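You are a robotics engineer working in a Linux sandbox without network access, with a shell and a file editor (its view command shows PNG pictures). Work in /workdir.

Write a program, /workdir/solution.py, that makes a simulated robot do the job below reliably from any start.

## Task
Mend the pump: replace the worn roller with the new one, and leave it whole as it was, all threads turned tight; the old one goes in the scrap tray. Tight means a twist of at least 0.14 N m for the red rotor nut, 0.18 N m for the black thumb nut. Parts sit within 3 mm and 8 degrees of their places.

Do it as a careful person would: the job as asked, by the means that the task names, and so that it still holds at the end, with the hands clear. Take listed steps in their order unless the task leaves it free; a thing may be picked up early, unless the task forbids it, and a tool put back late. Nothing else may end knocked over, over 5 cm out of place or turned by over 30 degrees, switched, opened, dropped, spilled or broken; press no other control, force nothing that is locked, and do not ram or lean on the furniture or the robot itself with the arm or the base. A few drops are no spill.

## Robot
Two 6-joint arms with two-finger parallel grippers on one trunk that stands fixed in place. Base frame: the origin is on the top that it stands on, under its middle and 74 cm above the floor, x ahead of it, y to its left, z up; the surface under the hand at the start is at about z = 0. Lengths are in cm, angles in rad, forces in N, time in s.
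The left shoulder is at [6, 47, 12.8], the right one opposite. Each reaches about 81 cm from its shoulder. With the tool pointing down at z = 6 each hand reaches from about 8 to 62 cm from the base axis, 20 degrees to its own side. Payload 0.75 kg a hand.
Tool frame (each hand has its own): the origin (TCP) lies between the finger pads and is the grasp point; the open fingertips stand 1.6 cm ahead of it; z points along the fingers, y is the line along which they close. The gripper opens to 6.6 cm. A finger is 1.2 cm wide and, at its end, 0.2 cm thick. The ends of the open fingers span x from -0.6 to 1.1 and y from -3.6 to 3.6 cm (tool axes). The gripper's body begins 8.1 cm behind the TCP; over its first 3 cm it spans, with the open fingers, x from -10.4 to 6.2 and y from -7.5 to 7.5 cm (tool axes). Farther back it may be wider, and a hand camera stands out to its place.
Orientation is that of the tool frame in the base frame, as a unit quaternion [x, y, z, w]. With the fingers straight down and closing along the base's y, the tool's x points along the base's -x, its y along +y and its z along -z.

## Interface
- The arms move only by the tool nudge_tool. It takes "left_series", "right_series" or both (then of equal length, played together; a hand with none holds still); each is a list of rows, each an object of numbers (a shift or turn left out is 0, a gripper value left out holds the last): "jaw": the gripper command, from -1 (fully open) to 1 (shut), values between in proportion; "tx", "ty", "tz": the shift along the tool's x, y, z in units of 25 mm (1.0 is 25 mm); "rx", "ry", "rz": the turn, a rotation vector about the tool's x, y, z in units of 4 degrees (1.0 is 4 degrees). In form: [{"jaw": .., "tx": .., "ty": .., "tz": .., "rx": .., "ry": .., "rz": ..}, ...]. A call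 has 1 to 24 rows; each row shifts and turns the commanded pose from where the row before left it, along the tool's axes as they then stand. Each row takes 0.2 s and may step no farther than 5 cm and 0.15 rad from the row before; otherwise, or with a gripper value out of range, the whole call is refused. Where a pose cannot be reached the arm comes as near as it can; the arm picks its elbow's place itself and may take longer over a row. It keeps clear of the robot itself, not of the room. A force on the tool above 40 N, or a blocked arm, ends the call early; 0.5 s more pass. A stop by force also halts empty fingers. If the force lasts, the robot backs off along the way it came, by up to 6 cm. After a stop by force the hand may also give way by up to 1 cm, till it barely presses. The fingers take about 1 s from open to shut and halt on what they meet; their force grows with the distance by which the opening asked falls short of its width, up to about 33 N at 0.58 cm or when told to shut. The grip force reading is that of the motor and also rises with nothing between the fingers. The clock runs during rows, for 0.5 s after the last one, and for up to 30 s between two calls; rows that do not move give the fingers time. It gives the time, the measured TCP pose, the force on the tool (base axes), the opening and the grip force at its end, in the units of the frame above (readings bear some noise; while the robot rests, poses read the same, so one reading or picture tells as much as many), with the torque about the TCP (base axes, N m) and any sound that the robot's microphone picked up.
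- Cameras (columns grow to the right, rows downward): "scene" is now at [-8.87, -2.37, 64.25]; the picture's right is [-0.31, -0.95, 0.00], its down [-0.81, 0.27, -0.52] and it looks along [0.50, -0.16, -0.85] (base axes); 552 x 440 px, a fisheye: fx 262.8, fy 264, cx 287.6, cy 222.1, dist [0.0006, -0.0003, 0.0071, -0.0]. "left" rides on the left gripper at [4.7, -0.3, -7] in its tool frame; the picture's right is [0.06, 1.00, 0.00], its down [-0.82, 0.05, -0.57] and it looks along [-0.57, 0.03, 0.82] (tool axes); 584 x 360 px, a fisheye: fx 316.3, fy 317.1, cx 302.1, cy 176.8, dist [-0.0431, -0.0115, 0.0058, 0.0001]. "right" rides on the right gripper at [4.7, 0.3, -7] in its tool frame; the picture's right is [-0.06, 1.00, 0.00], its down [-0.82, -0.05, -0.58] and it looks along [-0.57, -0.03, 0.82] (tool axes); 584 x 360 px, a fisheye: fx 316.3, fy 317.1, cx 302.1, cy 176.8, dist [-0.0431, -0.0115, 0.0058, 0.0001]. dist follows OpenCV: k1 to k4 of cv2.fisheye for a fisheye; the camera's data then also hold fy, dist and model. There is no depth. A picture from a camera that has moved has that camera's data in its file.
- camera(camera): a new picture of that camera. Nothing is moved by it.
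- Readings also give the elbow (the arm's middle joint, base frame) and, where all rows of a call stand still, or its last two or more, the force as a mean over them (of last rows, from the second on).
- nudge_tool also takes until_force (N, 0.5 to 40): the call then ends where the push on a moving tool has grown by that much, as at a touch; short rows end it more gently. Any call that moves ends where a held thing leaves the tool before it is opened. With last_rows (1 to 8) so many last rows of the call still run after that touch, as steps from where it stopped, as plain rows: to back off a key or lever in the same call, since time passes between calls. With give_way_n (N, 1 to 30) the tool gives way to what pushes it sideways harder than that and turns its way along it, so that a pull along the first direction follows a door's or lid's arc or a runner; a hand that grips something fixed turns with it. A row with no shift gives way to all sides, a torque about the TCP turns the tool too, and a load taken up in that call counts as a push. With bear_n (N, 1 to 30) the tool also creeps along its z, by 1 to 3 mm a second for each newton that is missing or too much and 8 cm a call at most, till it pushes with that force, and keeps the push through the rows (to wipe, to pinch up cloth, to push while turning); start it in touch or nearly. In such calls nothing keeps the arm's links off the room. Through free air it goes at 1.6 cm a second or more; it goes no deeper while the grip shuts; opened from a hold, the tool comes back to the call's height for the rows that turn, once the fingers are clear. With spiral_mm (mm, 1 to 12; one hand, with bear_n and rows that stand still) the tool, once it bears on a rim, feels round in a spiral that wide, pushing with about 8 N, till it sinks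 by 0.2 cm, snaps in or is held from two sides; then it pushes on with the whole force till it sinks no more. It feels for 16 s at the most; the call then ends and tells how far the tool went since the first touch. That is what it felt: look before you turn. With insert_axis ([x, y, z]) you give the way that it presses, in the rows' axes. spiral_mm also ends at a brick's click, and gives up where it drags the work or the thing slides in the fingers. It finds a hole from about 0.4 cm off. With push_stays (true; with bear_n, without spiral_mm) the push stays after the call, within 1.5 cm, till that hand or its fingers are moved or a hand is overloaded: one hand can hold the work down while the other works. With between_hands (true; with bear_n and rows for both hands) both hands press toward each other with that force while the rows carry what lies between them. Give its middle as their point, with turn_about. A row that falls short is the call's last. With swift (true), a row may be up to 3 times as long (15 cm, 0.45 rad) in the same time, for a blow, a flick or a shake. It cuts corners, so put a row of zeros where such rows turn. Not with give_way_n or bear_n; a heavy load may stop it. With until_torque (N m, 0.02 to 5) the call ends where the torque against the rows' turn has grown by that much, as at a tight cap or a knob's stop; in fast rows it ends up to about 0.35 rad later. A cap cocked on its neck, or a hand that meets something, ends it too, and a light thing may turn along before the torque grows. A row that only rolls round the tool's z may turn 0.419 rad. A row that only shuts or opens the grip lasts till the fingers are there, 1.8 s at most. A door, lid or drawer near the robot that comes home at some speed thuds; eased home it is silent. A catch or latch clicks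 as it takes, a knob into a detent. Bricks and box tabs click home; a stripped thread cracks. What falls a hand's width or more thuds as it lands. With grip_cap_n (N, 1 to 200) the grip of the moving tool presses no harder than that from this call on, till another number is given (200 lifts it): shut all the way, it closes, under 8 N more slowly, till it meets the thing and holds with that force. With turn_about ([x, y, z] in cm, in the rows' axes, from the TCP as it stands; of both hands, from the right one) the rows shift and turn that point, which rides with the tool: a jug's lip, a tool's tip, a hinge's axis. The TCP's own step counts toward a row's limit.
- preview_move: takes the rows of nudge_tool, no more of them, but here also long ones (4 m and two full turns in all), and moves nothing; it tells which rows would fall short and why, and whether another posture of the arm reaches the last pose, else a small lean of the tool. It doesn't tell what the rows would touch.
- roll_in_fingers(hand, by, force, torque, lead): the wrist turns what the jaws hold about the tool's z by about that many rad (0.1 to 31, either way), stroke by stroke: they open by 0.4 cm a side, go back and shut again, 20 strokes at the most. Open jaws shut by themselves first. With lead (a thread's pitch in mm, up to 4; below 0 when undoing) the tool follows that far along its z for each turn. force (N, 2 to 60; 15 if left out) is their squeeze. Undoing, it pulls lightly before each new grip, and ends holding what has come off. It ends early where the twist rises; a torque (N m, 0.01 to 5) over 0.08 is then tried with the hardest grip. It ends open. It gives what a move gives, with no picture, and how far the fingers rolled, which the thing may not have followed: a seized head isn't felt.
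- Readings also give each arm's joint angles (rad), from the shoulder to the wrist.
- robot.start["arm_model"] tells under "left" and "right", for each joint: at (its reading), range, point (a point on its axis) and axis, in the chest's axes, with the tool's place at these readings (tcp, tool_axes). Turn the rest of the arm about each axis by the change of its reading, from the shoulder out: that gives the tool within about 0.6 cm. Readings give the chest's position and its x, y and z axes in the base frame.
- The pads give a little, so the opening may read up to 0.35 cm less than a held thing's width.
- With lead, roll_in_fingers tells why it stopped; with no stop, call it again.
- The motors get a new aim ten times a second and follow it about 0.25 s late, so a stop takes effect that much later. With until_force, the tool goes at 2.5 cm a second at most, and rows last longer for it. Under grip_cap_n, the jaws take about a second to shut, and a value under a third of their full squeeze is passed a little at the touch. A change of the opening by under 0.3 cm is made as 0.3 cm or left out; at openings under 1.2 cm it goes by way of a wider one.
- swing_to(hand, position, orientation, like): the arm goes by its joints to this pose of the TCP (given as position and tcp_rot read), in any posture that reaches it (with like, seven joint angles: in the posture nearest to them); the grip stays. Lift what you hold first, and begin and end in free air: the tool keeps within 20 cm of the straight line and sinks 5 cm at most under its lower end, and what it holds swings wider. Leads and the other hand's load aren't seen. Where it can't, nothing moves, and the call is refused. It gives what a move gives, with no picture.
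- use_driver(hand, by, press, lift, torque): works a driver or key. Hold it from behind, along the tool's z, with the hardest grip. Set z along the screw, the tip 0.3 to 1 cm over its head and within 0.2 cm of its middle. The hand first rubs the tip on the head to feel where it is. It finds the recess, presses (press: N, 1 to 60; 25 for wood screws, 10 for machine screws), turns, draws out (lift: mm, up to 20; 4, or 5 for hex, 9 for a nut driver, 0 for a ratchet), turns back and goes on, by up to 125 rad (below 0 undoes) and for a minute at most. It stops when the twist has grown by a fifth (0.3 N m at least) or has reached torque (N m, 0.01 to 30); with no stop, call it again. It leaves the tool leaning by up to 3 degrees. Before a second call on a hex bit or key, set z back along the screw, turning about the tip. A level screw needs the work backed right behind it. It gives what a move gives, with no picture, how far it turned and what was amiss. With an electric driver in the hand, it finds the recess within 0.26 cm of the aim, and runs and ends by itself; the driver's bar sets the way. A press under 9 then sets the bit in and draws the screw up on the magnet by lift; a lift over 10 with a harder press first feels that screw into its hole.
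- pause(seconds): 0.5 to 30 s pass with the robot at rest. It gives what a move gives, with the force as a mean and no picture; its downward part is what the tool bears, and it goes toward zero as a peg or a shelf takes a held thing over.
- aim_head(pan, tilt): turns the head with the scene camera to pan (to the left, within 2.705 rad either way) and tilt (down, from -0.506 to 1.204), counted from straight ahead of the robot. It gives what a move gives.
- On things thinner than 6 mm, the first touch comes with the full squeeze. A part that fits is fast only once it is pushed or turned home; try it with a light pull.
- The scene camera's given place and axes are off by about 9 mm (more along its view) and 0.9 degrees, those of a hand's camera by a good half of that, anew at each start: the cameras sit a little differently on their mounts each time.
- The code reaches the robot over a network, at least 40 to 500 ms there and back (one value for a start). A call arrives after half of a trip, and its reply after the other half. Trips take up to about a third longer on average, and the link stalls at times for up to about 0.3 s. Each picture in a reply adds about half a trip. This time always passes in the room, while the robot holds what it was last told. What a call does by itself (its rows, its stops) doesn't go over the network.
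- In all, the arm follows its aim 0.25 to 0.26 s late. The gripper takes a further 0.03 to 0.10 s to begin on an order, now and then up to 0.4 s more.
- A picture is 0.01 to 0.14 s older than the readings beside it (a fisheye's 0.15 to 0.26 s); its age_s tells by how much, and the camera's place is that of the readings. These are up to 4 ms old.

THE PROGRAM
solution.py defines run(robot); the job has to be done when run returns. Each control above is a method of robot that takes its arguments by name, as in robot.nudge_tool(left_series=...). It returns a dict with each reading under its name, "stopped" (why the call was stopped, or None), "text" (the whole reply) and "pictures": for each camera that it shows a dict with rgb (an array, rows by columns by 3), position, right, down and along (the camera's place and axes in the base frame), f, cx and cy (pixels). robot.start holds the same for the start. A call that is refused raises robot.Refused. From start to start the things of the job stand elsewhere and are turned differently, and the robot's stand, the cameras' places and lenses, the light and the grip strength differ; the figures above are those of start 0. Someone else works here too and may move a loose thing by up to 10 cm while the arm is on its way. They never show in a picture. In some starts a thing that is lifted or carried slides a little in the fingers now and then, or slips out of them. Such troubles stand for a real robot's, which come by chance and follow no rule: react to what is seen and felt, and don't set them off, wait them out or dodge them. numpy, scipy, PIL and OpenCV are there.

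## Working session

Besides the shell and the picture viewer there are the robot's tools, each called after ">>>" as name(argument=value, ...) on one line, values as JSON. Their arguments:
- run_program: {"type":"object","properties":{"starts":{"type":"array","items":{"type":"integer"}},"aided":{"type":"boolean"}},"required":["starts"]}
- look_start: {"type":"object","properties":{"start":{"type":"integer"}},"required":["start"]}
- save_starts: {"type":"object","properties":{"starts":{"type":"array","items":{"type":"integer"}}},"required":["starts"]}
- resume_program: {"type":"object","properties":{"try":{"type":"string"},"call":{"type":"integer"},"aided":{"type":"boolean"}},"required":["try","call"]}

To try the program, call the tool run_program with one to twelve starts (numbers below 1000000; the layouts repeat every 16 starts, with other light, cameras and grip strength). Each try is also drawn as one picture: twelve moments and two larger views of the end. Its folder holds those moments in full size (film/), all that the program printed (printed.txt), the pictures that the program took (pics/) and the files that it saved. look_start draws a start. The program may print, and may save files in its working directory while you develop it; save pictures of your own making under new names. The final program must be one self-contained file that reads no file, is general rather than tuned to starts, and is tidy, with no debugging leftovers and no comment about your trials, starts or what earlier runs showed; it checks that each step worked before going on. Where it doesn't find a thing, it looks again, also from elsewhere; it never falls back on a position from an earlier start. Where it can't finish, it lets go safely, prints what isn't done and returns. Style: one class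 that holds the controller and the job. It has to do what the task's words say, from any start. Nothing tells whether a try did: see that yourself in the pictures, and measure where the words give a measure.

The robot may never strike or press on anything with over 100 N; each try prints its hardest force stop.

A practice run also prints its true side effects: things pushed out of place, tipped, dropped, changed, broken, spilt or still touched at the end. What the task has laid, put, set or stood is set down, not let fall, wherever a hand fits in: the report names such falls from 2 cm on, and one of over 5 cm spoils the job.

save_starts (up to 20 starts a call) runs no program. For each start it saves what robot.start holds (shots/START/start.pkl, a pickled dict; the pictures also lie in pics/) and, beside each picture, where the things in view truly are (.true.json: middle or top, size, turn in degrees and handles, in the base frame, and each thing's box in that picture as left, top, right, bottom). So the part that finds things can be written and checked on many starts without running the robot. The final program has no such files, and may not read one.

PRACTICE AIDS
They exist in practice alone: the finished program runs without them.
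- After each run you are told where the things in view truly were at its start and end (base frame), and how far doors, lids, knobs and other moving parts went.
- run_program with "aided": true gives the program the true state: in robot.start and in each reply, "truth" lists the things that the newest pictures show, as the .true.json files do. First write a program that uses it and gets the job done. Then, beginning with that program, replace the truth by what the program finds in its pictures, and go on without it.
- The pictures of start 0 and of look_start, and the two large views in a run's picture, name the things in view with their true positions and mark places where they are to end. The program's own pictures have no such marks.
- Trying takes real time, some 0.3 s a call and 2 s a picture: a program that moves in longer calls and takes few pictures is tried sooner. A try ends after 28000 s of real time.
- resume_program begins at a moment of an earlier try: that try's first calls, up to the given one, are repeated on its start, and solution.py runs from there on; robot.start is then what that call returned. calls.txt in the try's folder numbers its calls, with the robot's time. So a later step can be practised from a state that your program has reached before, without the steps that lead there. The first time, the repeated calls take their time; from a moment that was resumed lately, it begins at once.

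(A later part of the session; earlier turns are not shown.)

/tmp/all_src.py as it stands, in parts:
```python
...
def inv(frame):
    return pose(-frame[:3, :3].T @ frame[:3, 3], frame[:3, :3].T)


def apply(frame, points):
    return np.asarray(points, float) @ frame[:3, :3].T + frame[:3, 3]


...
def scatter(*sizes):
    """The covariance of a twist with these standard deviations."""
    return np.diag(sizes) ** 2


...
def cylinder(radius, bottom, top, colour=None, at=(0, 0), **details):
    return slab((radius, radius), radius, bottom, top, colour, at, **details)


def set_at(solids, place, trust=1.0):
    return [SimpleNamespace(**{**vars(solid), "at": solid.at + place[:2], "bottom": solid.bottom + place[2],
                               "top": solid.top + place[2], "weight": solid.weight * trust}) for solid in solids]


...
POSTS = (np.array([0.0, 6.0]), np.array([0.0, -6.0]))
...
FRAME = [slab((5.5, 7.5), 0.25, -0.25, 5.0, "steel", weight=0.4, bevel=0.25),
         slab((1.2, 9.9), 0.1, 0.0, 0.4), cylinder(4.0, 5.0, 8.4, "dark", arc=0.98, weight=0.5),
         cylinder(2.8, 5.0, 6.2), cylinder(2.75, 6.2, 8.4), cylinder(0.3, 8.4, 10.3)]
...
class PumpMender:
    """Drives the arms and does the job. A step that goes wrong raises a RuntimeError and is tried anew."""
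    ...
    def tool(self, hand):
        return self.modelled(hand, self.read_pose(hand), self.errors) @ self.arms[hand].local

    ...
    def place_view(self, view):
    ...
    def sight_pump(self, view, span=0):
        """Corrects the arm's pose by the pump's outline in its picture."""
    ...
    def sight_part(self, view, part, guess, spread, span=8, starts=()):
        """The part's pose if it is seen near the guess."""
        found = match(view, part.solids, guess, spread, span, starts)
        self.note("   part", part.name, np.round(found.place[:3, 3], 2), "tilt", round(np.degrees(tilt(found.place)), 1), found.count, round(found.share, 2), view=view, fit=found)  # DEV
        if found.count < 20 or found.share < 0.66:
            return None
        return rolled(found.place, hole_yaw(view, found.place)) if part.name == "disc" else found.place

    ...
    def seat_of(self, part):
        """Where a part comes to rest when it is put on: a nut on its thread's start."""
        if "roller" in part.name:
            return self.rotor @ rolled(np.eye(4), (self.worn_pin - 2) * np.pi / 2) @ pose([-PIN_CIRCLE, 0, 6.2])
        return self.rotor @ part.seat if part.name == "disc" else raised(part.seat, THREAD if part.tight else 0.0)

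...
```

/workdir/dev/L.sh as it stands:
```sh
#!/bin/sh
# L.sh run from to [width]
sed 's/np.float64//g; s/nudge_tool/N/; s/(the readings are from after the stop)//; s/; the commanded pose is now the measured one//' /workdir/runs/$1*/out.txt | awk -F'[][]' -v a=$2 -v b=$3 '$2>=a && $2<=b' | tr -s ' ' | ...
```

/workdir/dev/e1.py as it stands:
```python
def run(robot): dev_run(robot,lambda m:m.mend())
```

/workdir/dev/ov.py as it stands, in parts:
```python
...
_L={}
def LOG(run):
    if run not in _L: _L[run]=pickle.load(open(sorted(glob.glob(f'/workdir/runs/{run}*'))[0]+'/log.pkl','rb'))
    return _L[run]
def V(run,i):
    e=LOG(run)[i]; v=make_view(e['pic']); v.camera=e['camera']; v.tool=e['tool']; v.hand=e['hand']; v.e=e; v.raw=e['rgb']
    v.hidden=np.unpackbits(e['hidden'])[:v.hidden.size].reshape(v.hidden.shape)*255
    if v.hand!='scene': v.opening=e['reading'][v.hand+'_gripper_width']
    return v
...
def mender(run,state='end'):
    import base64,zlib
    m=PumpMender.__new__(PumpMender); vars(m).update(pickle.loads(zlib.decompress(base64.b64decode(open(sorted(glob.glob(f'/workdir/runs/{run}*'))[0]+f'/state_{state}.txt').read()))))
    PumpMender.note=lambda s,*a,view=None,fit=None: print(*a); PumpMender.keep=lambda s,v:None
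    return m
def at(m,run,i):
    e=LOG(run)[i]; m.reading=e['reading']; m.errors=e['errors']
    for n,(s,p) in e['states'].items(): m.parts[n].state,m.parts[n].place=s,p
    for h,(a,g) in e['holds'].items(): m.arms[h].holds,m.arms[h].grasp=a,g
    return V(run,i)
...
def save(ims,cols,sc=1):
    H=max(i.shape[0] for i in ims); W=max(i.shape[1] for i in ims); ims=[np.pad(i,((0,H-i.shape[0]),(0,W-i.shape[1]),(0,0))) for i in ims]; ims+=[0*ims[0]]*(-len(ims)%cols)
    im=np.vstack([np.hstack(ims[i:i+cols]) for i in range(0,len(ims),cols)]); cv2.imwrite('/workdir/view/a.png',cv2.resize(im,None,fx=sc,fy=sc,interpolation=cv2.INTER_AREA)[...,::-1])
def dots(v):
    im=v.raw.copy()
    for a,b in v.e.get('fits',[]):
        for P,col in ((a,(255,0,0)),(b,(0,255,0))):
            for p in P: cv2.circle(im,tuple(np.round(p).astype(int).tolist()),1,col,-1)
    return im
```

```bash
cd /workdir/dev; python3 - <<'E'
from ov import *
run='020_start31'
save([dots(V(run,i)) for i in (74,75,76,113)],2)
E
sh L.sh 020_start31 272 280 150 | grep -E 'learn|local'; tail -1 ../runs/020_start31/out.txt | cut -c1-200; sh L.sh 020_start31 1 48 150 | grep -E 'learn left|local' | tail -11
```

```text
[273] learn left 91 0.77 maha 13.4 #74
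[273] local [-1.3 0.7 0.6] [-0.6 0.9 0. ] [-0.12 -0.06 0.01]
[275] learn left 77 0.72 maha 8.7 #75
[275] local [-0. -0.1 0.2] [-0.5 0.8 -0.2] [-0.1 -0.03 0.02]
[280] learn left 76 0.75 maha 5.3 #76
[280] local [ 0.1 -0.1 0.1] [-0.4 0.7 -0.2] [-0.06 -0.02 0.03]
[421] errors [34.31  2.4   0.  ] [ 0.08  0.13 -0.23  1.38  0.43 -2.08 -0.16  0.32] [ 0.01 -0.54 -0.19] [ 0.56  0.24  0.23 -3.47  1.5   3.2  -0.03  0.04] [ 0.25 -0.17  1.06] leads [[[-5, -43, -11, -4, 
[19] local [-1.2 -1.6 0.9] [ 0.1 0.1 -0.1] [-0.01 0. -0. ]
[21] learn left 222 0.9 maha 2.3 #7
[21] local [-0.6 1.1 0.4] [ 0.1 0. -0.1] [0.03 0.02 0.02]
[23] learn left 270 0.88 maha 3.6 #8
[23] local [-0.1 -1.2 0.4] [-0.3 -0.4 -0. ] [ 0.03 -0.04 0.04]
[25] learn left 321 0.93 maha 2.3 #9
[25] local [-0.4 0.1 -0.3] [-0.1 -0.4 0.2] [0.03 0.02 0.02]
[27] learn left 273 0.91 maha 0.5 #10
[27] local [-0.2 0.5 0.4] [-0.1 0.1 -0.1] [-0.02 -0. 0.04]
[29] learn left 268 0.89 maha 0.4 #11
[29] local [-0.1 0. -0.3] [0.1 0.1 0.1] [0.01 0.01 0.03]
```

View /workdir/view/a.png

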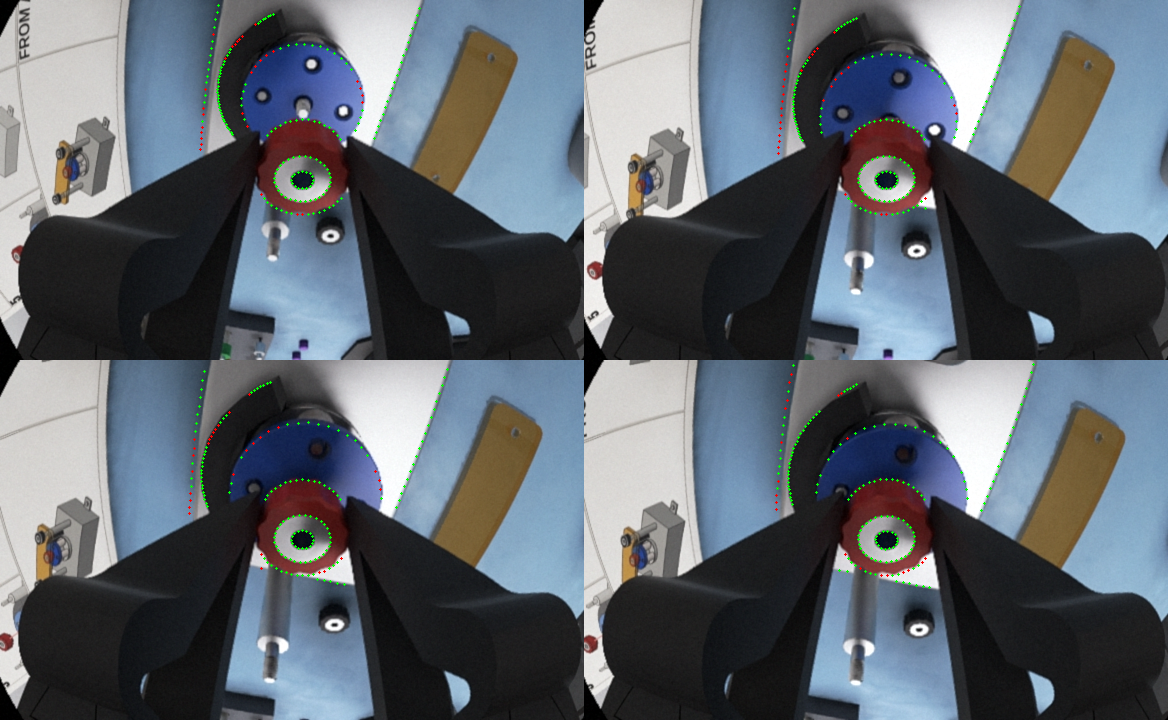

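```bash
cd /workdir/dev; grep -h seated ../runs/020_start{22,25,27,28,29,30,31}/out.txt | awk '{$1="";printf "%s;",$0}' | sed 's/ seated//g'; echo; python3 - <<'E'
from ov import *
run='020_start31'; m=mender(run,'04')
L=LOG(run); print(L[74]['states']['disc'][1][:3,3])
for nominal in (0,1):
  m=mender(run,'04'); PumpMender.note=lambda s,*a,view=None,fit=None: print(*a,end=' ') if 'learn' in a[0] else None
  for i in (74,75,76,78,80,88):
    err=m.errors.copy(); v=at(m,run,i); m.errors=err
    if nominal: m.parts['disc'].place=m.parts['disc'].seat
    v.read=v.given@inv(m.arms['left'].mount); m.place_view(v); m.sight_pump(v)
    p=m.sight_part(v,m.parts['rotor nut'],v.tool@m.arms['left'].grasp,scatter(0.3, 0.3, 0.3, 0.1, 0.1, 0.03))
    T=[np.round(np.array(x['centre'])-[34.7,3,0],2).tolist() for x in L[i]['truth'] if 'red rotor' in x['name'] and 'centre' in x]
    print(i,apply(p,[0,0,.9]),T)
E
```

```text
 [-1. 0.8 1.5]; [-0.9 -1.1 1.9]; [-1. -0.6 1.2]; [-0.4 0.2 0.1]; [-0.7 -0.2 0.7]; [-0.1 -0.4 0.8]; [0. 0.5 0.2]; [-0.8 -0.3 0.5]; [-0.6 -0.2 -0.9]; [-0. -0.2 -0.5]; [-0.4 -0.3 -0.2]; [-0.5 0.2 -0.1]; [-0.1 -2. 0.8]; [-0.5 -0.2 0.8]; [ 0.2 -0.1 -1.8]; [-0.7 0.4 -1.4]; [ 0.2 -0.8 0.6]; [-0.5 -0.2 -0.7]; [-0.7 0.8 2.8]; [ 0.4 -1.2 3.5]; [-0.8 -0.1 1.7]; [-1.2 0.1 1.2]; [-0.8 -0.2 1.7]; [-0.2 0.1 0.3]; [0.2 0.3 0.7]; [-0.2 0.8 1.3]; [-0.1 0.5 -0.7]; [ 0.3 -0.1 -0.1]; [ 0. -0.3 -0.2]; [-0.4 -0.2 0.9]; [0.1 1.8 0.6]; [-0.8 -0.9 1.5]; [-0.6 -0.9 0.3]; [-0.4 -0.2 0.5]; [ 0. -0. 0.8]; [-0.3 0.3 0.9]; [-0.7 -0.3 1.4]; [-1.1 0.3 2.2];
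[-0.11  0.03  8.72]
   learn left 91 0.77 maha 13.4 74 [-0.14 -0.11 14.33] [[0.0, -0.1, 14.3]]
   learn left 77 0.72 maha 8.7 75 [-0.02 -0.13 12.43] [[0.1, -0.1, 12.4]]
   learn left 73 0.72 maha 5.0 76 [ 0.   -0.11 11.08] [[0.1, -0.1, 11.0]]
   learn left 78 0.75 maha 8.0 78 [-0.03 -0.09 11.05] [[0.1, -0.1, 11.0]]
   learn left 80 0.77 maha 13.3 80 [ 0.2  -0.18 11.14] [[0.4, -0.3, 11.1]]
   learn left 76 0.75 maha 3.8 88 [ 0.07 -0.12 11.19] [[0.2, -0.2, 11.2]]
   learn left 65 0.56 maha 0.3 74 [-0.03 -0.16 14.34] [[0.0, -0.1, 14.3]]
   learn left 77 0.71 maha 5.3 75 [ 0.1  -0.1  12.44] [[0.1, -0.1, 12.4]]
   learn left 88 0.83 maha 8.0 76 [ 0.1  -0.03 11.09] [[0.1, -0.1, 11.0]]
   learn left 85 0.8 maha 6.4 78 [ 0.09 -0.03 11.06] [[0.1, -0.1, 11.0]]
   learn left 81 0.79 maha 6.5 80 [ 0.34 -0.17 11.19] [[0.4, -0.3, 11.1]]
   learn left 86 0.83 maha 3.3 88 [ 0.19 -0.07 11.22] [[0.2, -0.2, 11.2]]
```

```bash
cd /workdir/dev; cat > t20.py <<'E'
from ov import *
from ov import _L
import re,copy,ov
base=list(FRAME)
def studs(w): return [cylinder(0.3,9.3,10.26,"any",weight=w)]+[cylinder(0.3,12.1,13.06,"any",at=p,weight=w) for p in POSTS]
bare=[s for s in base if not (s.corner==0.3)]+[cylinder(0.3,8.4,9.3)]+[cylinder(0.3,11.3,12.1,at=p) for p in POSTS]
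variants={'meas':(0,base,.6),'nom':(1,base,.6),'nom.3':(1,base,.3),'stud':(1,bare+studs(1),.6),'stud.3':(1,bare+studs(1),.3),'stud2':(1,bare+studs(2),.2)}
R={k:[] for k in variants}
for r in sorted(glob.glob('/workdir/runs/020*/log.pkl')):
    run=r.split('/')[-2]; _L.clear(); L=LOG(run); t=open(f'/workdir/runs/{run}/out.txt').read().split('\n')
    for name,st in (('rotor nut','04'),('right thumb nut','02'),('left thumb nut','01')):
        seq=[]
        for k,l in enumerate(t):
            mm=re.search(r'part '+name+r'.*#(\d+)',l)
            if mm and L[int(mm[1])]['tag']=='fit the '+name and any('offset' in x for x in t[k+1:k+5]) and 'grasp' in t[k+1]:
                put=[x for x in t[k+1:k+7] if ' put ' in x]; ok=bool(put) and float(re.findall(r'-?\d+\.?\d*',put[0].split('put')[1])[2])<2
                seq.append(int(mm[1]))
                if ok: break
        else: continue
        for key,(nominal,frame,trust) in variants.items():
            m=mender(run,st); PumpMender.note=lambda s,*a,view=None,fit=None:None
            m.pump_solids=lambda: frame+[s for p in m.parts.values() if p.state=='fitted' and 'roller' not in p.name for s in set_at(p.solids,(p.seat if nominal else p.place)[:3,3],trust)]
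            res=[]
            for i in seq:
                err=m.errors.copy(); v=at(m,run,i); m.errors=err; arm=m.arms[v.hand]
                v.read=v.given@inv(arm.mount); m.place_view(v); part=m.parts[name]
                p=m.sight_part(v,part,v.tool@arm.grasp,scatter(0.3, 0.3, 0.3, 0.1, 0.1, 0.03)); g=inv(v.tool)@p
                pre=(v.tool@g-m.seat_of(part))[:3,3]; m.sight_pump(v)
            R[key].append(np.r_[pre,(v.tool@g-m.seat_of(part))[:3,3]]*10)
for k,v in R.items(): v=np.array(v); print(k,len(v),'mean',v.mean(0),'rms',np.sqrt((v**2).mean(0)),'max',np.abs(v).max(0))
E
python3 t20.py
```

```text
meas 18 mean [-0.19 -0.1  -0.21 -0.17 -0.13 -0.15] rms [0.66 0.54 0.76 0.63 0.56 0.75] max [1.48 1.13 1.97 1.22 1.15 1.98]
nom 18 mean [-0.05 -0.02 -0.18 -0.13  0.03 -0.18] rms [0.48 0.55 0.62 0.55 0.6  0.58] max [1.   1.17 1.4  1.   1.15 1.5 ]
nom.3 18 mean [-0.1  -0.03 -0.16 -0.13 -0.01 -0.15] rms [0.49 0.61 0.56 0.55 0.59 0.63] max [1.   1.07 1.33 1.   1.1  1.84]
stud 18 mean [-0.02 -0.03 -0.1  -0.04 -0.01 -0.09] rms [0.43 0.52 0.47 0.49 0.57 0.45] max [0.95 1.16 1.04 0.95 1.16 0.93]
stud.3 18 mean [-0.04 -0.03 -0.08 -0.04 -0.01 -0.08] rms [0.44 0.54 0.48 0.47 0.59 0.46] max [0.93 1.14 1.02 0.93 1.13 0.96]
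stud2 18 mean [ 0.01 -0.06 -0.03  0.01 -0.06 -0.01] rms [0.43 0.51 0.52 0.45 0.54 0.51] max [0.9  1.19 1.08 0.9  1.19 1.01]
```

```bash
cd /workdir/dev; python3 - <<'E'
s=open('t20.py').read()
a=s.index("def studs"); b=s.index("R={k")
s=s[:a]+'''def studs(w,b): return [cylinder(0.3,8.4,10.3,"any",weight=w,bevel=b)]+[cylinder(0.3,11.3,13.1,"any",at=p,weight=w,bevel=b) for p in POSTS]
bare=[s for s in base if not (s.corner==0.3)]
variants={'a':(1,bare+studs(1,.06),.4),'b':(1,bare+studs(.5,.06),.4),'c':(1,bare+studs(1,.12),.4),'d':(1,bare+studs(.5,.12),.4)}
'''+s[b:]
s=s.replace("v.tool)@p\n","v.tool)@p\n").replace("m.sight_pump(v)\n","res.append(m.sight_pump(v))\n").replace("[:3,3]]*10)","[:3,3],np.mean(res)/10]*10)")
open('t20.py','w').write(s)
E
python3 t20.py; sh L.sh 020_start22 330 362 140 | grep -v -E 'learn|local|trim'
```

```text
a 18 mean [-0.03  0.07 -0.04 -0.02  0.06 -0.02  0.82] rms [0.47 0.5  0.48 0.5  0.56 0.45 0.86] max [1.02 1.15 1.06 1.02 1.16 1.14 1.  ]
b 18 mean [ 0.    0.04 -0.04  0.    0.06 -0.03  0.84] rms [0.45 0.49 0.51 0.47 0.56 0.44 0.88] max [1.02 1.17 1.09 1.02 1.17 1.06 1.  ]
c 18 mean [ 0.02  0.04 -0.06 -0.    0.07 -0.    0.84] rms [0.46 0.48 0.53 0.48 0.54 0.5  0.88] max [1.02 1.15 1.21 1.02 1.17 1.06 1.  ]
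d 18 mean [ 0.02  0.03 -0.07  0.    0.06 -0.03  0.84] rms [0.44 0.49 0.52 0.47 0.56 0.47 0.88] max [1.02 1.15 1.2  1.02 1.14 1.1  1.  ]
[331] > N right {'grip_cap_n': 200} t 633.6 at [-0.02 -6.01 14.49] F [-0.1, -0.6, 0.2] Tz 0.07 w 2.69 33.4 roll -0.991 lead [ 0 -22 -9 0 1 2
[337] twists [0. 0.3 0.28 0.22 0.26 0.4 0.45] off 0.03
[341] part right thumb nut [-0.07 -6.02 12.17] tilt 0.4 104 1.0 #88
[341] seated [-0.7 -0.2 0.7]
[341] CHECKPOINT 01 after call 341
[341] == fit the left thumb nut 0 t 645.0
[341] guess left thumb nut [-13.01 5.97] right
[343] part left thumb nut [-13.12 5.91 0.04] tilt 0.0 93 0.89 #89
[345] part left thumb nut [-13.06 5.93 -0.09] tilt 0.1 98 0.94 #90
[347] part left thumb nut [-13.07 5.95 -0.12] tilt 0.2 89 0.86 #91
[347] close [ 0.2 -0.4 -0.3] [-0.3 0.2 -0.1]
[348] > N right {'grip_cap_n': 200} t 655.9 at [-13.11 5.97 2.1 ] F [0.8, -2.7, 5.4] Tz 0.0 w 2.69 33.1 roll -0.01 lead [ 1 -4 -5 6 6 1] 
[350] part left thumb nut [-13.13 6.01 3.02] tilt 1.0 79 0.95 #92
[350] grasp [ 0.3 -0.2 21.8] [-1.3 0.2]
[353] part left thumb nut [-0.01 6.05 16.07] tilt 0.4 78 0.94 #93
[353] grasp [ 0.2 -0.1 21.8] [-1.2 0. ]
[353] offset [ 0.8 1.2 33.8] [-4.2, -6.8, -0.7]
[355] part left thumb nut [-0. 6.01 13.92] tilt 0.0 77 0.93 #94
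[355] grasp [ 0.2 -0.1 21.8] [-1.1 -0. ]
[355] offset [-0.2 0.3 12.4] [2.6, 4.1, -1.9]
[357] part left thumb nut [ 0.03 6.01 12.69] tilt 0.6 80 0.96 #95
[357] grasp [ 0.4 -0.2 21.8] [-1.2 0.2]
[357] offset [ 0.3 0.7 -0.1] [7.8, 15.5, 5.0]
[357] put [ 0.3 0.7 -0.1]
[359] part left thumb nut [-0.04 6.04 13. ] tilt 0.9 78 0.94 #96
[359] grasp [ 0.4 -0.2 21.8] [-1.2 0.1]
[359] offset [-0.6 0.3 2.1] [0.8, 1.1, -3.8]
[360] !! the left thumb nut didn't go on
[360] == fit the left thumb nut 1 t 676.6
```

```bash
cd /workdir && wc -l src/*.py dev/hooks.py dev/e1.py && cat dev/mk.sh && cat src/a_geom.py src/b_vision.py
```

```text
  143 src/a_geom.py
  379 src/b_vision.py
   97 src/c_parts.py
  388 src/d_ctrl.py
  636 src/e_job.py
   62 dev/hooks.py
    1 dev/e1.py
 1706 total
cd /workdir; cat src/[a-z]_*.py dev/hooks.py dev/$1.py > solution.py
if [ -n "$2" ]; then echo "STATE='$(cat $2)'" >> solution.py; fi
python3 -c "import ast;ast.parse(open('/workdir/solution.py').read())"
"""Mends the dosing pump: takes it apart, swaps the worn roller for the new one, builds it up again.

Lengths are in cm. Unless said otherwise a pose is a 4 x 4 matrix in the pump's frame, whose origin
lies on the bench under the rotor, with y along the guard and z up. The arms' readings are some
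degrees off, so the hand cameras keep measuring the pump, and a filter learns each arm's errors.
"""
from types import SimpleNamespace

import cv2
import numpy as np
from scipy.ndimage import binary_fill_holes
from scipy.spatial.transform import Rotation

HANDS = ("left", "right")
UP = np.array([0.0, 0.0, 1.0])


# ---------------------------------------------------------------- poses and kinematics

def rot(vector):
    return cv2.Rodrigues(np.array(vector, float))[0]


def rotvec(matrix):
    return Rotation.from_matrix(matrix).as_rotvec()


def pose(place=(0, 0, 0), turn=(0, 0, 0)):
    """A pose from a place and a rotation vector or matrix."""
    result = np.eye(4)
    result[:3, :3] = turn if np.ndim(turn) == 2 else rot(turn)
    result[:3, 3] = place
    return result


def twist(step):
    return pose(step[:3], step[3:])


def untwist(frame):
    return np.r_[frame[:3, 3], rotvec(frame[:3, :3])]


def inv(frame):
    return pose(-frame[:3, :3].T @ frame[:3, 3], frame[:3, :3].T)


def apply(frame, points):
    return np.asarray(points, float) @ frame[:3, :3].T + frame[:3, 3]


def shifted(frame, offset):
    return pose(offset) @ frame


def raised(frame, height):
    return shifted(frame, UP * height)


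def gap(start, goal):
    """The shift and the turn that lead from one pose to another, in the outer axes."""
    return np.r_[goal[:3, 3] - start[:3, 3], rotvec(goal[:3, :3] @ start[:3, :3].T)]


def moved(frame, step):
    return pose(frame[:3, 3] + step[:3], rot(step[3:]) @ frame[:3, :3])


def rolled(tool, angle):
    return tool @ pose(turn=UP * angle)


def pointing_down(place, yaw=0.0, lean=0.0):
    """A tool pose. At yaw 0 the camera faces ahead; lean tips the fingers away from the camera."""
    return pose(place, rot(UP * yaw) @ rot([0, -lean, 0]) @ np.diag([-1.0, 1.0, -1.0]))


def yaw_of(tool):
    return np.arctan2(-tool[0, 1], tool[1, 1])


def heading(frame):
    return np.arctan2(frame[1, 0] - frame[0, 1], frame[0, 0] + frame[1, 1])


def tilt(frame):
    return np.arccos(np.clip(frame[2, 2], -1, 1))


def apart(first, second):
    return np.linalg.norm(first[:2, 3] - second[:2, 3])


def scatter(*sizes):
    """The covariance of a twist with these standard deviations."""
    return np.diag(sizes) ** 2


def wrapped(angle, period=2 * np.pi):
    return (angle + period / 2) % period - period / 2


def unit(vectors):
    return vectors / (np.linalg.norm(vectors, axis=-1, keepdims=True) + 1e-12)


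JOINTS = [0, 1, 3, 4, 5, 6]


def make_chain(model, chest):
    tool = Rotation.from_matrix(np.array(model["tool_axes"]).T).as_matrix()
    return SimpleNamespace(
        zero=np.array(model["at"])[JOINTS], limits=np.array(model["range"])[JOINTS],
        points=np.array(model["point"])[JOINTS] + chest, axes=unit(np.array(model["axis"])[JOINTS]),
        tool=pose(np.array(model["tcp"]) + chest, tool), sense=np.sign(tool[:, 2] @ model["axis"][6]))


def forward(chain, angles):
    """The tool's pose in the base frame and its Jacobian."""
    turn, shift, axes, points = np.eye(3), np.zeros(3), [], []
    for axis, point, angle in zip(chain.axes, chain.points, angles - chain.zero):
        axes.append(turn @ axis)
        points.append(turn @ point + shift)
        turn = turn @ rot(axis * angle)
        shift = points[-1] - turn @ point
    tool = pose(shift, turn) @ chain.tool
    return tool, np.vstack([np.cross(axes, tool[:3, 3] - np.array(points)).T, np.transpose(axes)])


def inverse(chain, goal, angles, least_bend=0.24):
    """Joint angles near the given ones for a pose, elbow up, and by how much they miss it."""
    weights = np.array([1, 1, 1, 20, 20, 20])
    low = np.r_[np.maximum(chain.limits[:5, 0], [-9, -9, least_bend, -9, -9]), -9]
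    high = np.r_[chain.limits[:5, 1], 9]
    for _ in range(40):
        tool, jacobian = forward(chain, angles)
        error, jacobian = weights * gap(tool, goal), weights[:, None] * jacobian
        if np.linalg.norm(error) < 1e-3:
            break
        step = jacobian.T @ np.linalg.solve(jacobian @ jacobian.T + 0.05 * np.eye(6), error)
        angles = np.clip(angles + step * min(1, 0.4 / np.abs(step).max()), low, high)
    return angles, np.linalg.norm(error)


# ---------------------------------------------------------------- pictures

def make_view(picture):
    axes = np.array([picture["right"], picture["down"], picture["along"]]).T
    rgb = np.asarray(picture["rgb"], np.float32)
    return SimpleNamespace(
        rgb=cv2.GaussianBlur(rgb, (0, 0), 0.7), hidden=np.zeros(rgb.shape[:2], np.uint8),
        given=pose(picture["position"], Rotation.from_matrix(axes).as_matrix()),
        focal=np.array([picture["f"], picture["fy"]]), centre=np.array([picture["cx"], picture["cy"]]),
        lens=np.r_[np.array(picture["dist"])[::-1], 1.0])


def project(view, points):
    """Pixels of points in the camera's frame."""
    side = np.maximum(np.hypot(points[..., 0], points[..., 1]), 1e-9)
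    angle = np.arctan2(side, points[..., 2])
    bent = angle * np.polyval(view.lens, np.minimum(angle, 1.5) ** 2)
    return points[..., :2] * (bent / side)[..., None] * view.focal + view.centre


def rays(view, pixels):
    """Directions of pixels in the camera's frame."""
    flat = (np.asarray(pixels, float) - view.centre) / view.focal
    bent = np.maximum(np.linalg.norm(flat, axis=-1), 1e-9)
    angle = bent
    for _ in range(8):
        angle = bent / np.polyval(view.lens, angle ** 2)
    return np.concatenate([flat * (np.sin(angle) / bent)[..., None], np.cos(angle)[..., None]], -1)


def pixels_of(view, points):
    return project(view, apply(inv(view.camera), points))


def at_height(view, pixels, height):
    way = rays(view, pixels) @ view.camera[:3, :3].T
    return view.camera[:3, 3] + way * ((height - view.camera[2, 3]) / np.minimum(way[..., 2:], -1e-3))


def sample(image, pixels):
    grid = np.asarray(pixels, np.float32).reshape(len(pixels), -1, 2)
    values = cv2.remap(image, grid[..., 0], grid[..., 1], cv2.INTER_LINEAR, borderMode=cv2.BORDER_REPLICATE)
    return values.reshape(pixels.shape[:-1] + image.shape[2:])


def in_sight(view, pixels):
    height, width = view.hidden.shape
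    inside = (pixels > 4).all(-1) & (pixels < [width - 5, height - 5]).all(-1)
    return inside & (sample(view.hidden, pixels) == 0)


def hide(view, points):
    """Marks the hull of some points (camera frame) as covered."""
    pixels = np.clip(project(view, points), -2000, 2000)
    hull = cv2.convexHull(np.round(pixels).astype(np.int32))
    cv2.fillPoly(view.hidden, [hull], 255)
    cv2.polylines(view.hidden, [hull], True, 255, 7)


def without(view, solids, place=np.eye(4)):
    """The same picture with these solids marked as covered."""
    view = SimpleNamespace(**{**vars(view), "hidden": view.hidden.copy()})
    for solid in solids:
        hide(view, apply(inv(view.camera) @ place, corners([solid])))
    return view


# What tells a part from its surroundings: weights of the shares of red, green and blue, and of brightness.
CUES = {"amber": (3, 0, -3, 0), "steel": (8, 0, -8, 0), "blue": (-2, -2, 4, 0), "red": (3, -3, 0, 0),
        "not red": (-3, 3, 0, 0), "light": (0, 0, 0, 1), "dark": (0, 0, 0, -1)}


def contrast(colour, inner, outer):
    """How well two colours suit the inside and the outside of an edge."""
    if colour == "any":
        return np.linalg.norm(np.log((inner + 10) / (outer + 10)), axis=-1)
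    totals = inner.sum(-1, keepdims=True) + 30, outer.sum(-1, keepdims=True) + 30
    return np.concatenate([inner / totals[0] - outer / totals[1], np.log(totals[0] / totals[1])], -1) @ CUES[colour]


# ---------------------------------------------------------------- shapes and their outlines

def slab(half, corner, bottom, top, colour=None, at=(0, 0), **details):
    """An upright prism with round corners; one without a colour only hides what lies behind it.

    weight is how far its outline is trusted, bevel the radius of its top edge, and an arc (half an
    angle) makes a cylinder a piece of a wall 1 cm thick.
    """
    return SimpleNamespace(**{"weight": 1.0, "bevel": 0.0, "arc": None, **details}, half=np.array(half, float),
                           corner=corner, bottom=bottom, top=top, colour=colour, at=np.array(at, float))


def cylinder(radius, bottom, top, colour=None, at=(0, 0), **details):
    return slab((radius, radius), radius, bottom, top, colour, at, **details)


def set_at(solids, place, trust=1.0):
    return [SimpleNamespace(**{**vars(solid), "at": solid.at + place[:2], "bottom": solid.bottom + place[2],
                               "top": solid.top + place[2], "weight": solid.weight * trust}) for solid in solids]


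def rim(solid):
    """Points round a solid's plan, and their outward normals."""
    core = solid.half - solid.corner
    count = 8 if core.any() else int(np.clip(8 * solid.corner + 2, 3, 12)) * 4
    angles = ((np.arange(count) + 0.5) * 2 / count - 1) * (solid.arc or np.pi)
    normals = [np.c_[np.cos(angles), np.sin(angles)]]
    points = [normals[0] * solid.corner + np.sign(normals[0]) * core]
    for axis in np.flatnonzero(core):
        along = np.linspace(-1, 1, int(4.5 * core[axis]) + 2)[:, None] * core * np.eye(2)[axis]
        for normal in (np.eye(2)[1 - axis], -np.eye(2)[1 - axis]):
            points.append(along + normal * solid.half)
            normals.append(np.tile(normal, (len(along), 1)))
    return np.vstack(points) + solid.at, np.vstack(normals)


def corners(solids):
    plans = [(rim(solid)[0], z) for solid in solids for z in (solid.bottom, solid.top)]
    return np.vstack([np.c_[plan, np.full(len(plan), z)] for plan, z in plans])


def plan_distance(solid, points):
    offsets = points[..., :2] - solid.at
    beyond = np.linalg.norm(np.maximum(np.abs(offsets) - (solid.half - solid.corner), 0), axis=-1) - solid.corner
    if solid.arc is None:
        return beyond
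    bearing = np.abs(np.arctan2(offsets[..., 1], offsets[..., 0]))
    return np.maximum(np.abs(beyond + 0.5) - 0.5, (bearing - solid.arc) * solid.corner)


def distance(solid, points):
    return np.maximum(plan_distance(solid, points), np.maximum(points[:, 2] - solid.top, solid.bottom - points[:, 2]))


def covers(solid, eye, points):
    """Whether a solid stands between the eye and each point."""
    if solid.top - solid.bottom < 0.1:
        return np.zeros(len(points), bool)
    way = points - eye
    drop = np.where(np.abs(way[:, 2:]) < 1e-6, 1e-6, way[:, 2:])
    ends = np.clip(np.sort((np.array([solid.bottom + 0.03, solid.top - 0.03]) - eye[2]) / drop, axis=1), 0, 1)
    parts = ends[:, :1] + (ends[:, 1:] - ends[:, :1]) * np.linspace(0, 1, 14)
    near = plan_distance(solid, eye + parts[..., None] * way[:, None]).min(1) < 0.08
    return near & (ends[:, 1] > ends[:, 0])


def silhouette(solid, eye):
    """Points on a solid's outline, with their tangents and outward directions."""
    plan, normals = rim(solid)
    facing = ((eye[:2] - plan) * normals).sum(1) > 0
    upper, lower = facing != (eye[2] > solid.top), (facing != (eye[2] < solid.bottom)) & (not solid.bevel)
    if solid.top == solid.bottom:
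        upper, lower = np.full(len(plan), eye[2] > solid.top), np.zeros(len(plan), bool)
    rows = np.r_[np.flatnonzero(upper), np.flatnonzero(lower)]
    side = np.repeat([1.0, -1.0], [upper.sum(), lower.sum()])
    points = np.c_[plan[rows], np.where(side > 0, solid.top, solid.bottom)]
    tangents = np.c_[-normals[rows, 1], normals[rows, 0], 0 * side]
    diagonal = np.c_[normals[rows], side * (solid.top > solid.bottom)]
    outward = unit(np.cross(tangents, points - eye))
    outward *= np.sign((outward * diagonal).sum(1))[:, None]
    points += solid.bevel * (outward - diagonal)
    away = np.linalg.norm(eye[:2] - solid.at)
    if np.all(solid.half == solid.corner) and not solid.arc and solid.top - solid.bottom > 1 and away > solid.corner + 0.5:
        heights = np.arange(solid.bottom + 0.25, solid.top - 0.2, max(0.2, (solid.top - solid.bottom) / 14))
        for angle in np.arctan2(*(eye[:2] - solid.at)[::-1]) + np.array([-1, 1]) * np.arccos(solid.corner / away):
            normal = np.array([np.cos(angle), np.sin(angle), 0])
            points = np.vstack([points, np.r_[solid.at, 0] + solid.corner * normal + heights[:, None] * UP])
            tangents = np.vstack([tangents, np.tile(UP, (len(heights), 1))])
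            outward = np.vstack([outward, np.tile(normal, (len(heights), 1))])
    return points, tangents, outward


def outline(solids, eye):
    """The visible outline of solids: points, tangents, outward directions, colours and weights."""
    found = []
    for solid in solids:
        if solid.colour:
            points, tangents, outward = silhouette(solid, eye)
            each = np.ones(len(points))
            found.append((points, tangents, outward, np.full(len(points), solid.colour), solid.weight * each,
                          len(found) * each))
    *columns, owners = [np.concatenate(column) for column in zip(*found)]
    seen = np.ones(len(owners), bool)
    for index, solid in enumerate(sorted(solids, key=lambda solid: not solid.colour)):
        seen &= (owners == index) | ~covers(solid, eye, columns[0])
    return [column[seen] for column in columns]


FINGER_TIP = np.array([[0.83, 0.0, 1.608], [-0.144, -0.011, 1.591]])
FINGER_INNER_EDGE = np.array([FINGER_TIP[1], [-2.193, 0.565, -4.0]])
FINGER_OUTER_EDGE = np.array([[0.83, 0.205, 1.608], [1.653, 1.98, -2.5]])


def on_finger(points, side, opening):
    return (np.asarray(points) + [0, opening / 2, 0]) * [1, side, 1]


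def finger_outline(opening):
    found = []
    for side in (-1, 1):
        for ends, parts, outward in ((FINGER_TIP, np.linspace(0.2, 0.8, 6), [0, -1, 1]),
                                     (FINGER_INNER_EDGE, np.linspace(0.05, 1, 24), [-1, -1, 0]),
                                     (FINGER_OUTER_EDGE, np.linspace(0.08, 0.85, 20), [1, 1, 1])):
            start, end = on_finger(ends, side, opening)
            each = np.ones((len(parts), 1))
            found.append((start + parts[:, None] * (end - start), each * (end - start),
                          each * outward * [1, side, 1], np.full(len(parts), "dark"), each[:, 0]))
    return [np.concatenate(column) for column in zip(*found)]


# ---------------------------------------------------------------- fitting outlines to pictures

def lay_out(view, edges, placed):
    """Pixels and outward normals of an outline whose frame is placed so in the camera's."""
    points, tangents, outward = edges[:3]
    pixels, along, out = (project(view, apply(placed, points + 0.01 * step)) for step in (0, tangents, outward))
    normals = unit((along - pixels)[:, ::-1] * [1, -1])
    return pixels, normals * np.sign((normals * (out - pixels)).sum(1))[:, None]


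def seek_edges(view, pixels, normals, colours, reach):
    """How far along each normal the part's colour ends, and whether it does within reach."""
    steps = np.arange(-reach - 3, reach + 3.1, 0.5)
    line = pixels[:, None] + steps[:, None] * normals[:, None]
    across = (normals[:, ::-1] * [1, -1])[:, None]
    rgb = sum(sample(view.rgb, line + side * across) for side in (-1.2, 0, 1.2)) / 3
    slope = np.linalg.norm(rgb[:, 6:-4] - rgb[:, 4:-6], axis=-1)
    fall, steps = np.zeros((len(pixels), len(steps) - 12)), steps[6:-6]
    for colour in set(colours):
        fall[colours == colour] = contrast(colour, rgb[colours == colour, 1:-11], rgb[colours == colour, 11:-1])
    before, here, after = slope[:, :-2], slope[:, 1:-1], slope[:, 2:]
    score = ((here >= before) & (here > after) & (fall > 0.15)) * np.minimum(fall, 0.8) * np.sqrt(here)
    score = score * np.exp(-(steps / reach) ** 2)
    offsets = steps + 0.25 * (before - after) / np.minimum(before - 2 * here + after, -1e-6)
    return offsets[np.arange(len(pixels)), score.argmax(1)], score.max(1) > 0


def agreement(view, edges, pixels, normals):
    """How well each of several layouts (second axis) of an outline lies on its colours."""
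    score = 0
    for colour in set(edges[3]):
        mine = edges[3] == colour
        inner, outer = (sample(view.rgb, pixels[mine] + side * normals[mine]) for side in (-2, 2))
        fall = np.clip(contrast(colour, inner, outer), 0, 0.5) * (sample(view.hidden, pixels[mine]) == 0)
        score = score + edges[4][mine] @ fall
    return score


def slide(view, edges, placed, span):
    """The rays to an outline's middle, as expected and where it lies best within span pixels."""
    pixels, normals = lay_out(view, edges, placed)
    shifts = np.mgrid[-span:span + 1:2, -span:span + 1:2].reshape(2, -1).T
    score = agreement(view, edges, pixels[:, None] + shifts, normals[:, None])
    middle = np.median(pixels, 0)
    return rays(view, middle), rays(view, middle + shifts[np.argmax(score)])


def fit(view, edges_from, expected, spread, start=None, reaches=(8, 5, 3, 2)):
    """Fits a frame's pose in the camera's to the picture.

    edges_from gives the frame's outline from an eye; expected and spread (a covariance of a twist in
    that frame) are what is known beforehand. The result's share is the part of the outline that fits.
    """
    placed = expected if start is None else start
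    known = np.linalg.inv(spread)
    result = SimpleNamespace(placed=expected, spread=spread, count=0, share=0.0)
    for reach in reaches:
        edges = edges_from(inv(placed)[:3, 3])
        pixels, normals = lay_out(view, edges, placed)
        seen = np.flatnonzero(in_sight(view, pixels))
        if len(seen) < 8:
            return result
        offsets, found = seek_edges(view, pixels[seen], normals[seen], edges[3][seen], reach)
        used = seen[found]
        points, normals = edges[0][used], normals[used]
        targets = pixels[used] + offsets[found, None] * normals
        for _ in range(4):
            now = project(view, apply(placed, points))
            misses = ((targets - now) * normals).sum(1)
            slopes = np.stack([((project(view, apply(placed, points + step)) - now) * normals).sum(1) * 1e4
                               for step in np.eye(3) * 1e-4], 1)
            jacobian = np.c_[slopes, np.cross(points, slopes)]
            weights = edges[4][used] / (1 + edges[4][used] * (misses / max(0.7, reach / 3)) ** 2) ** 2
            information = known + jacobian.T @ (weights[:, None] * jacobian)
            pull = jacobian.T @ (weights * misses) + known @ untwist(inv(placed) @ expected)
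            placed = placed @ twist(np.linalg.solve(information, pull))
    good = edges[4][used] * misses ** 2 < 1.2
    result = SimpleNamespace(placed=placed, spread=np.linalg.inv(information), count=int(good.sum()),
                             share=good.sum() / len(seen))
    result.debug = (pixels[seen], pixels[used][good])  # DEV
    return result


def match(view, solids, expected, spread, span=0, starts=()):
    """Fits a part's pose in the pump's frame, from the expected one and from other likely starts."""
    to_camera, fits = inv(view.camera), []
    for start in [expected, *starts]:
        start = to_camera @ start
        if span:
            before, after = slide(view, outline(solids, inv(start)[:3, 3]), start, span)
            start = shifted(start, np.linalg.norm(start[:3, 3]) * (after - before))
        fits.append(fit(view, lambda eye: outline(solids, eye), to_camera @ expected, spread, start, (6, 4, 3, 2)))
    best = max(fits, key=lambda found: found.count)
    best.place = view.camera @ best.placed
    return best


# ---------------------------------------------------------------- the bench seen from above

CELL = 0.25
GRID = np.stack(np.meshgrid(np.arange(-34, 26, CELL), np.arange(-42, 42, CELL), indexing="ij"), -1)
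BENCH_RGB = np.array([95.0, 120.0, 143.0])


def grown(mask, cells):
    return cv2.dilate(mask.astype(np.uint8), np.ones((3, 3), np.uint8), iterations=cells) > 0


def hulls(mask):
    result = np.zeros(mask.shape, np.uint8)
    for contour in cv2.findContours(mask.astype(np.uint8), cv2.RETR_EXTERNAL, cv2.CHAIN_APPROX_SIMPLE)[0]:
        cv2.fillConvexPoly(result, cv2.convexHull(contour), 1)
    return result > 0


def bench_map(view, height):
    """Masks over GRID, at this height, of what is in sight and of the colours there."""
    points = apply(inv(view.camera), np.dstack([GRID, np.full(GRID.shape[:2], height)]))
    pixels = project(view, points)
    seen = in_sight(view, pixels) & (points[..., 2] > 0.4 * np.linalg.norm(points, axis=-1))
    rgb = sample(view.rgb, pixels)
    lit = rgb[seen & (GRID[..., 0] < 14) & (rgb.sum(-1) > 150) & (rgb[..., 2] > 1.12 * rgb[..., 0])]
    if len(lit) > 200:
        rgb = rgb * BENCH_RGB / np.median(lit, 0)
    total = rgb.sum(-1) + 30
    cold, warm, light = (rgb[..., 2] - rgb[..., 0]) / total, (rgb[..., 0] - rgb[..., 1]) / total, total / 388
    masks = {"bench": (cold > 0.07) & (cold < 0.22) & (light > 0.35), "black": (light < 0.5) & (np.abs(cold) < 0.07),
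             "red": warm > 0.24, "blue": cold > 0.27, "white": (np.abs(cold) < 0.06) & (light > 0.7),
             "amber": (cold < -0.1) & (cold > -0.34) & (warm < 0.2), "yellow": (cold < -0.34) & (warm < 0.22),
             "brown": (cold < -0.1) & (cold > -0.38) & (warm > 0.09) & (warm < 0.24), "seen": seen}
    nuts = ~grown(~grown(masks["black"] | masks["red"], 4), 4)
    masks["white"] &= ~grown(nuts, 1)
    masks["brown"] &= ~grown(masks["red"], 3)
    masks["yellow"] = ~grown(~hulls(grown(masks["yellow"] & seen, 2)), 2)
    return {name: mask & seen for name, mask in masks.items()}


def patches(masks, colour, area):
    """The poses of patches of a colour that have about this area, with y along their length."""
    mask = grown(~grown(~binary_fill_holes(grown(masks[colour], 2)), 3), 1)
    count, labels = cv2.connectedComponents(mask.astype(np.uint8))
    found = []
    for label in range(1, count):
        patch = labels == label
        if not 0.3 < patch.sum() * CELL ** 2 / area < 3.2:
            continue
        spreads, axes = np.linalg.eigh(np.cov(GRID[patch].T))
        around = grown(patch, 6) & ~grown(patch, 3)
        alone = masks["bench"][around].sum() >= 0.3 * masks["seen"][around].sum()
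        if spreads[1] < 0.4 * area + 0.5 and (alone or colour not in ("white", "black")):
            found.append(pose([*GRID[patch].mean(0), 0], UP * np.arctan2(-axes[0, 1], axes[1, 1])))
    return found


def leaflet_foot(masks):
    """The pose of the leaflet's foot behind the pump, with x toward its back."""
    pale = masks["seen"] & ~masks["bench"] & ~masks["yellow"]
    behind = np.ones(GRID.shape[:2], bool)
    for cells in range(3, 24):
        behind &= np.roll(pale, -cells, 0)
    points = GRID[masks["bench"] & behind & np.roll(masks["white"], -4, 0) & (GRID[..., 0] > 5) & (GRID[..., 0] < 20)]
    if len(points) < 20:
        return None
    lines = [(slope, x) for slope in np.linspace(-0.3, 0.3, 31) for x in np.arange(5, 20, 0.25)]
    near = [np.abs(points[:, 0] - x - slope * points[:, 1]) < 0.5 for slope, x in lines]
    points = points[max(near, key=np.sum)]
    slope, x = np.polyfit(points[:, 1], points[:, 0], 1)
    return pose([x, 0, 0], -UP * np.arctan(slope))
```

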